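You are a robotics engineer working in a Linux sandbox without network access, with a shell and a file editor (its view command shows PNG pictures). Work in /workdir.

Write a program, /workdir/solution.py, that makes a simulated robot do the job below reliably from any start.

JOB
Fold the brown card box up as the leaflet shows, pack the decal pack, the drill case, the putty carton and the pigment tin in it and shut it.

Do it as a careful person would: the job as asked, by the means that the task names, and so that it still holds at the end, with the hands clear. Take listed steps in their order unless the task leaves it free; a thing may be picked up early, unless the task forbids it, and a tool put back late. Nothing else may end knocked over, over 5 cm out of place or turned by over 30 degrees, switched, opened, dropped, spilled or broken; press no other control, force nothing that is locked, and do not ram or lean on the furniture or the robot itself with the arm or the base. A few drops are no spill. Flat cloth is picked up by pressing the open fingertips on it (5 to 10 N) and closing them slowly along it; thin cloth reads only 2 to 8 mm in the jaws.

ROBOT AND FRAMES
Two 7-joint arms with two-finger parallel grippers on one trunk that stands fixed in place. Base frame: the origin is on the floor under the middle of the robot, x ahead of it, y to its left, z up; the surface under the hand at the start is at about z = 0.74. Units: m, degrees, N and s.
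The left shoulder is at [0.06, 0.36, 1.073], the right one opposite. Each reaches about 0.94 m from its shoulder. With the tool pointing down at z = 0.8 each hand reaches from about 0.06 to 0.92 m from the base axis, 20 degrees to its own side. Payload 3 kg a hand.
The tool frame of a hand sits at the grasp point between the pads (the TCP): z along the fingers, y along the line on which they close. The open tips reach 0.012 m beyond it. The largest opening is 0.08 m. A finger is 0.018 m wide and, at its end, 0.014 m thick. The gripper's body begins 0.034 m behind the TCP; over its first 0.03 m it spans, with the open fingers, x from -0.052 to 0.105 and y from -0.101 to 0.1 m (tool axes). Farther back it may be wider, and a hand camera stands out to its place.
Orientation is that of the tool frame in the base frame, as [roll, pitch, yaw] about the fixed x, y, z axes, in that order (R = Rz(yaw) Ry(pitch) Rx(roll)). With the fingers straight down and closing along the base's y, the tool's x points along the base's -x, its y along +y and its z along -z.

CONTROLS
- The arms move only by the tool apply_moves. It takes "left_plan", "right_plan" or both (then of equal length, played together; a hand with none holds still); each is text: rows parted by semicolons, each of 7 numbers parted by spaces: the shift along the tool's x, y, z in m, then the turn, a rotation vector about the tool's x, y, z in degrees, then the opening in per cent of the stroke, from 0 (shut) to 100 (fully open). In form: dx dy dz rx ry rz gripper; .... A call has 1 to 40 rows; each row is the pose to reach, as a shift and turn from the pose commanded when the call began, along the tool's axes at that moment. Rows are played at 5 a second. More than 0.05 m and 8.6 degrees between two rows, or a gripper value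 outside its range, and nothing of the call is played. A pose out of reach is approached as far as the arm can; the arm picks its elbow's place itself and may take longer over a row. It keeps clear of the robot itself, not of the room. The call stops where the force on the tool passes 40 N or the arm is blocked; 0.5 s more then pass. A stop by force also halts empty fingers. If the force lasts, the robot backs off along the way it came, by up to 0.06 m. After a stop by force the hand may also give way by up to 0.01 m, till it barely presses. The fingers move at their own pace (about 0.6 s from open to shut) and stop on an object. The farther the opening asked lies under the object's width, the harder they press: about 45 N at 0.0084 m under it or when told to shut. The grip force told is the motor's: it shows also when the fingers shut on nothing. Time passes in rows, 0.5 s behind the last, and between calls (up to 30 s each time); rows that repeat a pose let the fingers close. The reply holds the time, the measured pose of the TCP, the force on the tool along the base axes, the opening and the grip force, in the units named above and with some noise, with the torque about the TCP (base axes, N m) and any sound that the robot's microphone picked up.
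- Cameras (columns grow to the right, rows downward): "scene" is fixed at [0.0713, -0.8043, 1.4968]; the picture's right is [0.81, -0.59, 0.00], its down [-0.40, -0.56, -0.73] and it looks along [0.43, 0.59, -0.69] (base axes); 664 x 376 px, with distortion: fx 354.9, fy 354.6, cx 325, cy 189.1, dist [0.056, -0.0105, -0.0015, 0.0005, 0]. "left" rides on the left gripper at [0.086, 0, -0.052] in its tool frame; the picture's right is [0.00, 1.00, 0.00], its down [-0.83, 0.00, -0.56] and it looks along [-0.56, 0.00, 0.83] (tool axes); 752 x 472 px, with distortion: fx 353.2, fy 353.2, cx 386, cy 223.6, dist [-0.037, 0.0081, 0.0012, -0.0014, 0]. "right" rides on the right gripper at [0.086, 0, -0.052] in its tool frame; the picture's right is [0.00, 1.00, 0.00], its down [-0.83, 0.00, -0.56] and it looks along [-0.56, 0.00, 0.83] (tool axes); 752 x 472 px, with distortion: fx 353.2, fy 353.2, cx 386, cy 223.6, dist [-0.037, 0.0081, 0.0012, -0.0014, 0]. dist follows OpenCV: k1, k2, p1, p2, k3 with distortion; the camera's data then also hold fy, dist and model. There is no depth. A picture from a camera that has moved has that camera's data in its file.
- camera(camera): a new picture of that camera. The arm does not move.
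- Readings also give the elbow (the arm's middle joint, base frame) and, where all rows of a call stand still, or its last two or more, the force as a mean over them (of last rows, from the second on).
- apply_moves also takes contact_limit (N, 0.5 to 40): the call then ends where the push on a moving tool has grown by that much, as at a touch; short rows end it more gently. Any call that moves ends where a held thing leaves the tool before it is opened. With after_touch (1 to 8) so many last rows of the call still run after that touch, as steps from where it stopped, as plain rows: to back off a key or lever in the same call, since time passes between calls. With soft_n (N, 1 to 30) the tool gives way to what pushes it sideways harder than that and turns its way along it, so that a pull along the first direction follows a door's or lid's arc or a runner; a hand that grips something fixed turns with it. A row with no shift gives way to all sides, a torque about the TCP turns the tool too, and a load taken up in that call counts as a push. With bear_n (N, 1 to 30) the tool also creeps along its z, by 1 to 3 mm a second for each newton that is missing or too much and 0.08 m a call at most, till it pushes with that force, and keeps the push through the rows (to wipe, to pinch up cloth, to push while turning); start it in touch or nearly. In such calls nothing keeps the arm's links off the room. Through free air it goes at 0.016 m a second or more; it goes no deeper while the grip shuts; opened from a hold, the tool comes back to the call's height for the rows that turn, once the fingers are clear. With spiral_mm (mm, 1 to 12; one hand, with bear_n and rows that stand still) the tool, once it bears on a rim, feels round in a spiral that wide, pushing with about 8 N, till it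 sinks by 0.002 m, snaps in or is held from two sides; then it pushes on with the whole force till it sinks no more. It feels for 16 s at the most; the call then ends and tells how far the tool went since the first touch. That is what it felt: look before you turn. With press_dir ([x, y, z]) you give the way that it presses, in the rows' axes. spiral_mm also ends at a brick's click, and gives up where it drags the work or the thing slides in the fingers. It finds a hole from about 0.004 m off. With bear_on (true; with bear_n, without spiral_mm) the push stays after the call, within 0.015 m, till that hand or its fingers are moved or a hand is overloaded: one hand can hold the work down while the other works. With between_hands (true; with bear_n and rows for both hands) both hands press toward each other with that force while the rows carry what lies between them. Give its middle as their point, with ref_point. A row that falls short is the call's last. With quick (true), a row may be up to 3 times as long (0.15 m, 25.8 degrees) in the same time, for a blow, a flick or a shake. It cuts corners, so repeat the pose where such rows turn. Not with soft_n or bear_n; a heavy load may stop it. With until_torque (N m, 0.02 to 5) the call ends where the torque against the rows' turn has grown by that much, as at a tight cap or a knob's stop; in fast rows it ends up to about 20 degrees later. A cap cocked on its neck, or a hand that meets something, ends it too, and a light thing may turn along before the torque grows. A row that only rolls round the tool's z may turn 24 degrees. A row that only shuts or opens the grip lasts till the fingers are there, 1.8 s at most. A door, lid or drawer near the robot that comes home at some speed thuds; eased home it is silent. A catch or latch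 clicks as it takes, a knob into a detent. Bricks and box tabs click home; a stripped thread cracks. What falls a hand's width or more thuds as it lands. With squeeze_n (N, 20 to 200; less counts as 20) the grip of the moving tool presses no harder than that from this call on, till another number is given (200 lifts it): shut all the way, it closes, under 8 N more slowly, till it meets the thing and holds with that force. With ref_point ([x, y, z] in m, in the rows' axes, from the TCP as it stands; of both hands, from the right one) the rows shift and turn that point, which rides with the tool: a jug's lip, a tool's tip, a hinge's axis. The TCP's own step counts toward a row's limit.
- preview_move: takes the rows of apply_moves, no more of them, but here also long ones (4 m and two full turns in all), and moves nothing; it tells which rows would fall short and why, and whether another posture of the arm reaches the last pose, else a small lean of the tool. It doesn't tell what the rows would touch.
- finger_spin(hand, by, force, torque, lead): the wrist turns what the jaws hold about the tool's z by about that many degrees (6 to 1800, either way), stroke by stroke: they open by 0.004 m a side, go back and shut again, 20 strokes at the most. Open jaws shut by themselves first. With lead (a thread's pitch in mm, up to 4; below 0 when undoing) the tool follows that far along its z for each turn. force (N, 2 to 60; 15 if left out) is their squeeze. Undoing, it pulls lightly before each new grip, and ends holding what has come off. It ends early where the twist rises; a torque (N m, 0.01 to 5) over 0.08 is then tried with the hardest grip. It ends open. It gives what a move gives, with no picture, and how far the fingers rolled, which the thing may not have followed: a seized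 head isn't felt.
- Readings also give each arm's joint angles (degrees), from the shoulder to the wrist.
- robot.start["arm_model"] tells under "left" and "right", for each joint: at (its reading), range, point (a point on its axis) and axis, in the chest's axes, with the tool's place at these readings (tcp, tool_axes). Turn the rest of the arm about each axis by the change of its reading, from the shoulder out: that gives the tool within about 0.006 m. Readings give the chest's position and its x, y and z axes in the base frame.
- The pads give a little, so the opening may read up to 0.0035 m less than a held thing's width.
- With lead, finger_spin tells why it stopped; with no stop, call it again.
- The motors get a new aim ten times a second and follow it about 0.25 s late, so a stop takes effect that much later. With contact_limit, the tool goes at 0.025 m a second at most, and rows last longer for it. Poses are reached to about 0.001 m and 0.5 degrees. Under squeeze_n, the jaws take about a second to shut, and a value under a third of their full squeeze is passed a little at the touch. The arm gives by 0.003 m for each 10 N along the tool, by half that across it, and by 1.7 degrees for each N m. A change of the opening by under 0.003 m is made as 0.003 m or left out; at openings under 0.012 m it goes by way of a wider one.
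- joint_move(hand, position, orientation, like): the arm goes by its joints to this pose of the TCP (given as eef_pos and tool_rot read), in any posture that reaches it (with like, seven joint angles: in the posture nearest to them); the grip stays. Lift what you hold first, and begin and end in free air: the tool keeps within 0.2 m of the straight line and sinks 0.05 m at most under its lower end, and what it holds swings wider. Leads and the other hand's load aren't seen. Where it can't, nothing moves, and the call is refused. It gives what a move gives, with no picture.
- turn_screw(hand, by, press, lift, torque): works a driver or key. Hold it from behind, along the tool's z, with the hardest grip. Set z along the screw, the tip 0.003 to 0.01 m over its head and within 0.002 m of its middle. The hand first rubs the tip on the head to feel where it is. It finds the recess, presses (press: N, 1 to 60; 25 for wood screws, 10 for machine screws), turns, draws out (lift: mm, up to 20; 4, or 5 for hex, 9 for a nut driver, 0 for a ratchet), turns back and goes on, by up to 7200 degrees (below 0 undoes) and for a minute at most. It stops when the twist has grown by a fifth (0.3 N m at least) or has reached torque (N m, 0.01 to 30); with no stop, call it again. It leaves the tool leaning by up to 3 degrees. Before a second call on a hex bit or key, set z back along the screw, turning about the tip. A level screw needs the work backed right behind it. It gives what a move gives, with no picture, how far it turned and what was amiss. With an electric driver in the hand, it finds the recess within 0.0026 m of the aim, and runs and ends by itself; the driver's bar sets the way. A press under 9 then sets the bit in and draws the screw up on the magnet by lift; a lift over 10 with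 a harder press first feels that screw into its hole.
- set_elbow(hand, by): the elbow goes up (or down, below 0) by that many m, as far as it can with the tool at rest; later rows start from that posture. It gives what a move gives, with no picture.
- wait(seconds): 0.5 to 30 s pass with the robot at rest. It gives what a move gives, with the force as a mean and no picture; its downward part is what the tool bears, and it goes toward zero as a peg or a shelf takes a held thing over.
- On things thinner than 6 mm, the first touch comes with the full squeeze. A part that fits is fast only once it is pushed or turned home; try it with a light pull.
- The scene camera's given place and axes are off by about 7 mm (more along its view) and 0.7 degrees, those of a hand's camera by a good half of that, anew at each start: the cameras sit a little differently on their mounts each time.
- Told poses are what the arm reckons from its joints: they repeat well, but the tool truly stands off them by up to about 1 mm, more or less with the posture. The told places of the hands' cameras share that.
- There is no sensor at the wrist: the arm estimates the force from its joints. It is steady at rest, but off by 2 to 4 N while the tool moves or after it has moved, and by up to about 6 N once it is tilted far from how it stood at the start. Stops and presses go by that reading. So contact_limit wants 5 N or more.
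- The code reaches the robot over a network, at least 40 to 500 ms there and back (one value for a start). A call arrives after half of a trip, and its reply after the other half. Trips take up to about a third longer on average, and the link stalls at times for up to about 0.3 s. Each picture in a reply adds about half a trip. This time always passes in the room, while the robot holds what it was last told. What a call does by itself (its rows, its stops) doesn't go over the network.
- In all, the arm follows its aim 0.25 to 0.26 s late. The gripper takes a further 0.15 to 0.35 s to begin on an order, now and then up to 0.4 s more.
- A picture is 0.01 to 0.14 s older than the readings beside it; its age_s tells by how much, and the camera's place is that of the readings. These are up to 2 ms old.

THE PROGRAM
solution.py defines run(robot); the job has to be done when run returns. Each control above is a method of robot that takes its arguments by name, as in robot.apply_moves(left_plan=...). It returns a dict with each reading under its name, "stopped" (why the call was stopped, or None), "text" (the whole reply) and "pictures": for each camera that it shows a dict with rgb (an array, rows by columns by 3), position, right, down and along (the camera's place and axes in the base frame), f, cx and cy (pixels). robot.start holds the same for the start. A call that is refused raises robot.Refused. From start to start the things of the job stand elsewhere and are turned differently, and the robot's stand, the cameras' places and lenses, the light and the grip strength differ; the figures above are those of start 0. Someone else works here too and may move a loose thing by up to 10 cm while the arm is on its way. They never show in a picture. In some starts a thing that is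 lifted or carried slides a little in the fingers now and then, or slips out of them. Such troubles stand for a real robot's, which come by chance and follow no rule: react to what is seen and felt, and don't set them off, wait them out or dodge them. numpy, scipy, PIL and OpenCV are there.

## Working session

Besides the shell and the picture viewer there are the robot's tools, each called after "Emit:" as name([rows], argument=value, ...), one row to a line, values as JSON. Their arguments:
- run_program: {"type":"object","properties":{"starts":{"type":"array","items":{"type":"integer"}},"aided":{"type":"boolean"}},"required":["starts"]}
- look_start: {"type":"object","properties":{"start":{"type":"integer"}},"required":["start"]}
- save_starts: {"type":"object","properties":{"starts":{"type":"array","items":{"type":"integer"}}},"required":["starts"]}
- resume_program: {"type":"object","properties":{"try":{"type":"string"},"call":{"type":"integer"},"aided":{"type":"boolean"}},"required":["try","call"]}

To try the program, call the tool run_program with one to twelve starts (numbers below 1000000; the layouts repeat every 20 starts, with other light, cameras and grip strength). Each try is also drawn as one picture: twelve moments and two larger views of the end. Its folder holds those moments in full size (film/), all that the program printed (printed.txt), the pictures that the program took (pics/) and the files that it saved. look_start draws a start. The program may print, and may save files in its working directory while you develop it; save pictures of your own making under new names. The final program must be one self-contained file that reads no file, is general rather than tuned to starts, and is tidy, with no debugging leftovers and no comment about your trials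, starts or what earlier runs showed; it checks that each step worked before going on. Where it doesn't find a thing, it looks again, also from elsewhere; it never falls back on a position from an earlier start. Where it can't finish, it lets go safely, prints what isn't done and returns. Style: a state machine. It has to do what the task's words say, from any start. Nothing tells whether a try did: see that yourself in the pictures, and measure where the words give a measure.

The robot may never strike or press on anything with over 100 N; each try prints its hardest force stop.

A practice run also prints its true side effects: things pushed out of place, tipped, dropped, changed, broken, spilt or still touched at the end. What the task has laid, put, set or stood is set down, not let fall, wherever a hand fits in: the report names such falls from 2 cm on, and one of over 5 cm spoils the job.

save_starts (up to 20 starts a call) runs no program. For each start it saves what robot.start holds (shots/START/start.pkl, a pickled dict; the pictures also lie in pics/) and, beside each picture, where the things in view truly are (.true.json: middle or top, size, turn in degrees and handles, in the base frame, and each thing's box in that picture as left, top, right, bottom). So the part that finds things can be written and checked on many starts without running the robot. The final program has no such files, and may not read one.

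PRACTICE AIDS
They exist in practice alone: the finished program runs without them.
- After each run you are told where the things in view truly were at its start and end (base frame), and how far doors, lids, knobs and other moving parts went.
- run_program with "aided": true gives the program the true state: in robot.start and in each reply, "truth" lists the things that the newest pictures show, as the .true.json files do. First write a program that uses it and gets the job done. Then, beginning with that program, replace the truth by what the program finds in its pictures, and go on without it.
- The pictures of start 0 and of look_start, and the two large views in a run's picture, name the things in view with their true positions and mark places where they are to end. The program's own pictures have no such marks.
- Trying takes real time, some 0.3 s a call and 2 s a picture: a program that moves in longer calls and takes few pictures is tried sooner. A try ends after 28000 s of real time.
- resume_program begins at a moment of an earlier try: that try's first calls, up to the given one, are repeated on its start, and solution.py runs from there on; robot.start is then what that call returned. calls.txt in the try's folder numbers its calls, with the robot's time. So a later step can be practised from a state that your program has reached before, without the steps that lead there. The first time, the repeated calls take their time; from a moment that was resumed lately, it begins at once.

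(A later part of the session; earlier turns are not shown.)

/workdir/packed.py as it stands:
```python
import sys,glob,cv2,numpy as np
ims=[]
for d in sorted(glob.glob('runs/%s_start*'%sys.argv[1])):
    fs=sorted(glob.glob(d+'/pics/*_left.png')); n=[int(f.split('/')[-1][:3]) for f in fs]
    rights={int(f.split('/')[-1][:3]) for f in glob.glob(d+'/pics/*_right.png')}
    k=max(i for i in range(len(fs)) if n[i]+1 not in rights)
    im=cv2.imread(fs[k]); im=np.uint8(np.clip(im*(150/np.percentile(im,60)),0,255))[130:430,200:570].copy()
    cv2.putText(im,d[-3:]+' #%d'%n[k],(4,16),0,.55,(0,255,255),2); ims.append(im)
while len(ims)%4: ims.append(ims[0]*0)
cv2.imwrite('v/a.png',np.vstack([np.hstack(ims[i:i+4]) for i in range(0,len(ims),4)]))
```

```bash
cd /workdir && python3 packed.py '10[89]' && python3 - <<'E'
import cv2,glob,numpy as np
cv2.imwrite('v/a.png',cv2.resize(cv2.imread('v/a.png'),None,fx=.75,fy=.75,interpolation=cv2.INTER_AREA))
ims=[]
for d in sorted(glob.glob('runs/10[89]_start*')):
    im=cv2.imread(sorted(glob.glob(d+'/pics/*_left.png'))[-1]); im=np.uint8(np.clip(im*(150/np.percentile(im,60)),0,255))[130:430,200:570].copy()
    cv2.putText(im,d[-3:],(4,18),0,.7,(0,255,255),2); ims.append(im)
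cv2.imwrite('v/b.png',cv2.resize(np.vstack([np.hstack(ims[i:i+4]) for i in range(0,12,4)]),None,fx=.7,fy=.7,interpolation=cv2.INTER_AREA))
E
md5sum solution.py runs/108_start168/solution.py runs/109_start179/solution.py; grep -n '#' solution.py | cut -c1-150; tail -4 solution.py
```

```text
23c029c40ecbe08e1517c1051d3b43ac  solution.py
23c029c40ecbe08e1517c1051d3b43ac  runs/108_start168/solution.py
23c029c40ecbe08e1517c1051d3b43ac  runs/109_start179/solution.py
21:TABLE = 740.0                   # all lengths are in mm, all angles in degrees
211:# The corners of what a gripper hides, in its own axes: a finger's tip and knuckle, and the body.
224:        self.redness, self.warmth = red - green, green - blue     # wood and card are warm, grey and white are not
271:# The creases that show on the flat blank: the axis that each runs along, its place on the other one, its two ends.
384:OUTWARD = {"left": -1, "right": 1}      # each hand's side of the box, along the box's y
385:CARRY = 90                              # the height of the fingertips while they carry a thing
400:        self.gripped = None     # where the left hand reckons the box to be while it grips the front wall
402:    # Holding and sliding the flat card
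450:    # Getting a flat panel up by its edge
505:    # The leaflet's steps 2 to 5: the tray
613:            # As the hand leans outward, the inner pad lifts the wall, whose tabs drag on the floor.
628:    # Steps 6 and 7: the lid
715:    # Step 8: shutting
761:    # Packing. A grip is a frame with the TCP over its origin and the hand's camera toward its x.
949:BORDER = pieces_of(both([(0, 135.3), (77.5, 135.3), (77.5, 248), (0, 248)]), 0)       # printed on the lid's outer face
1067:        raised = np.interp(middles[:, 2], (5, 20), (0, 1))      # a raised edge stands out; a flat one may be a mere shadow
1084:# The things to pack: length, width and height; where each goes in the box and how it is turned there;
1085:# how far along from its middle it is gripped; and how much a pixel's redness and warmth look like its colour.
1093:BOARD, FLOOR = 8, 3     # the heights of the board that the things lie on and of the box's floor
1270:        self.store = None       # about the middle of the board
1352:# The least angles at which panels count as folded.
1354:# Where the left and the right hand look down on the table from.
1404:    # Looking
1491:    # The states


def run(robot):
    Job(robot).run()
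```

View /workdir/v/a.png

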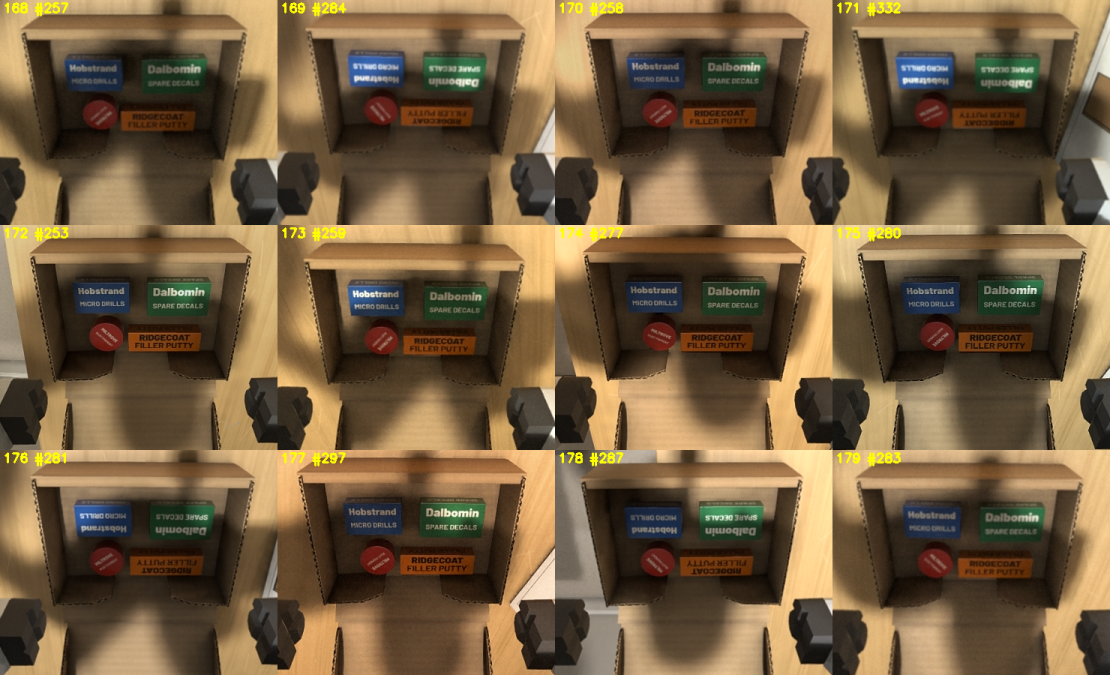

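View /workdir/v/b.png

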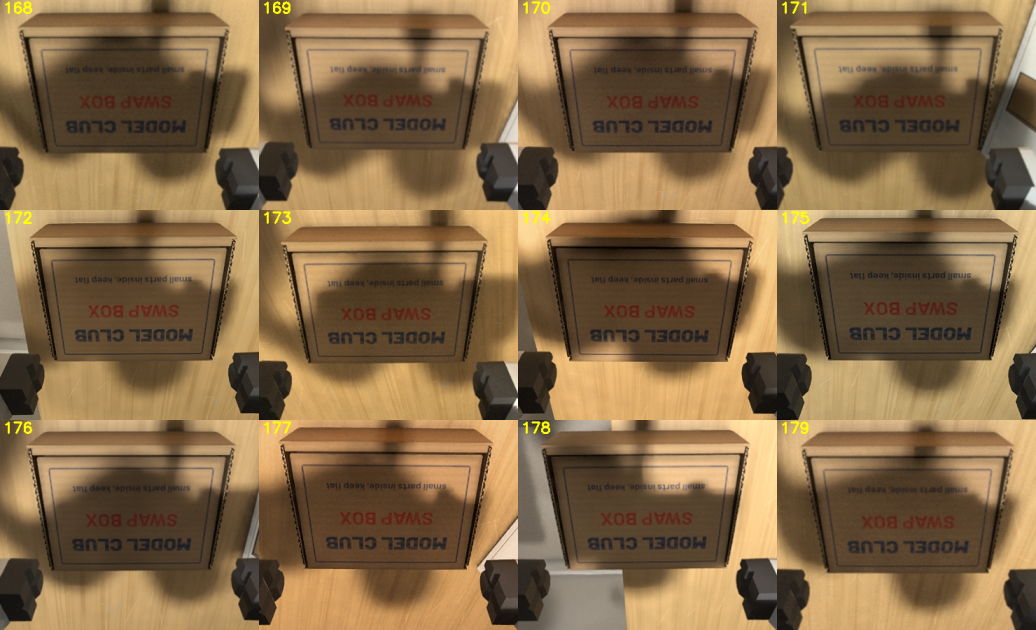

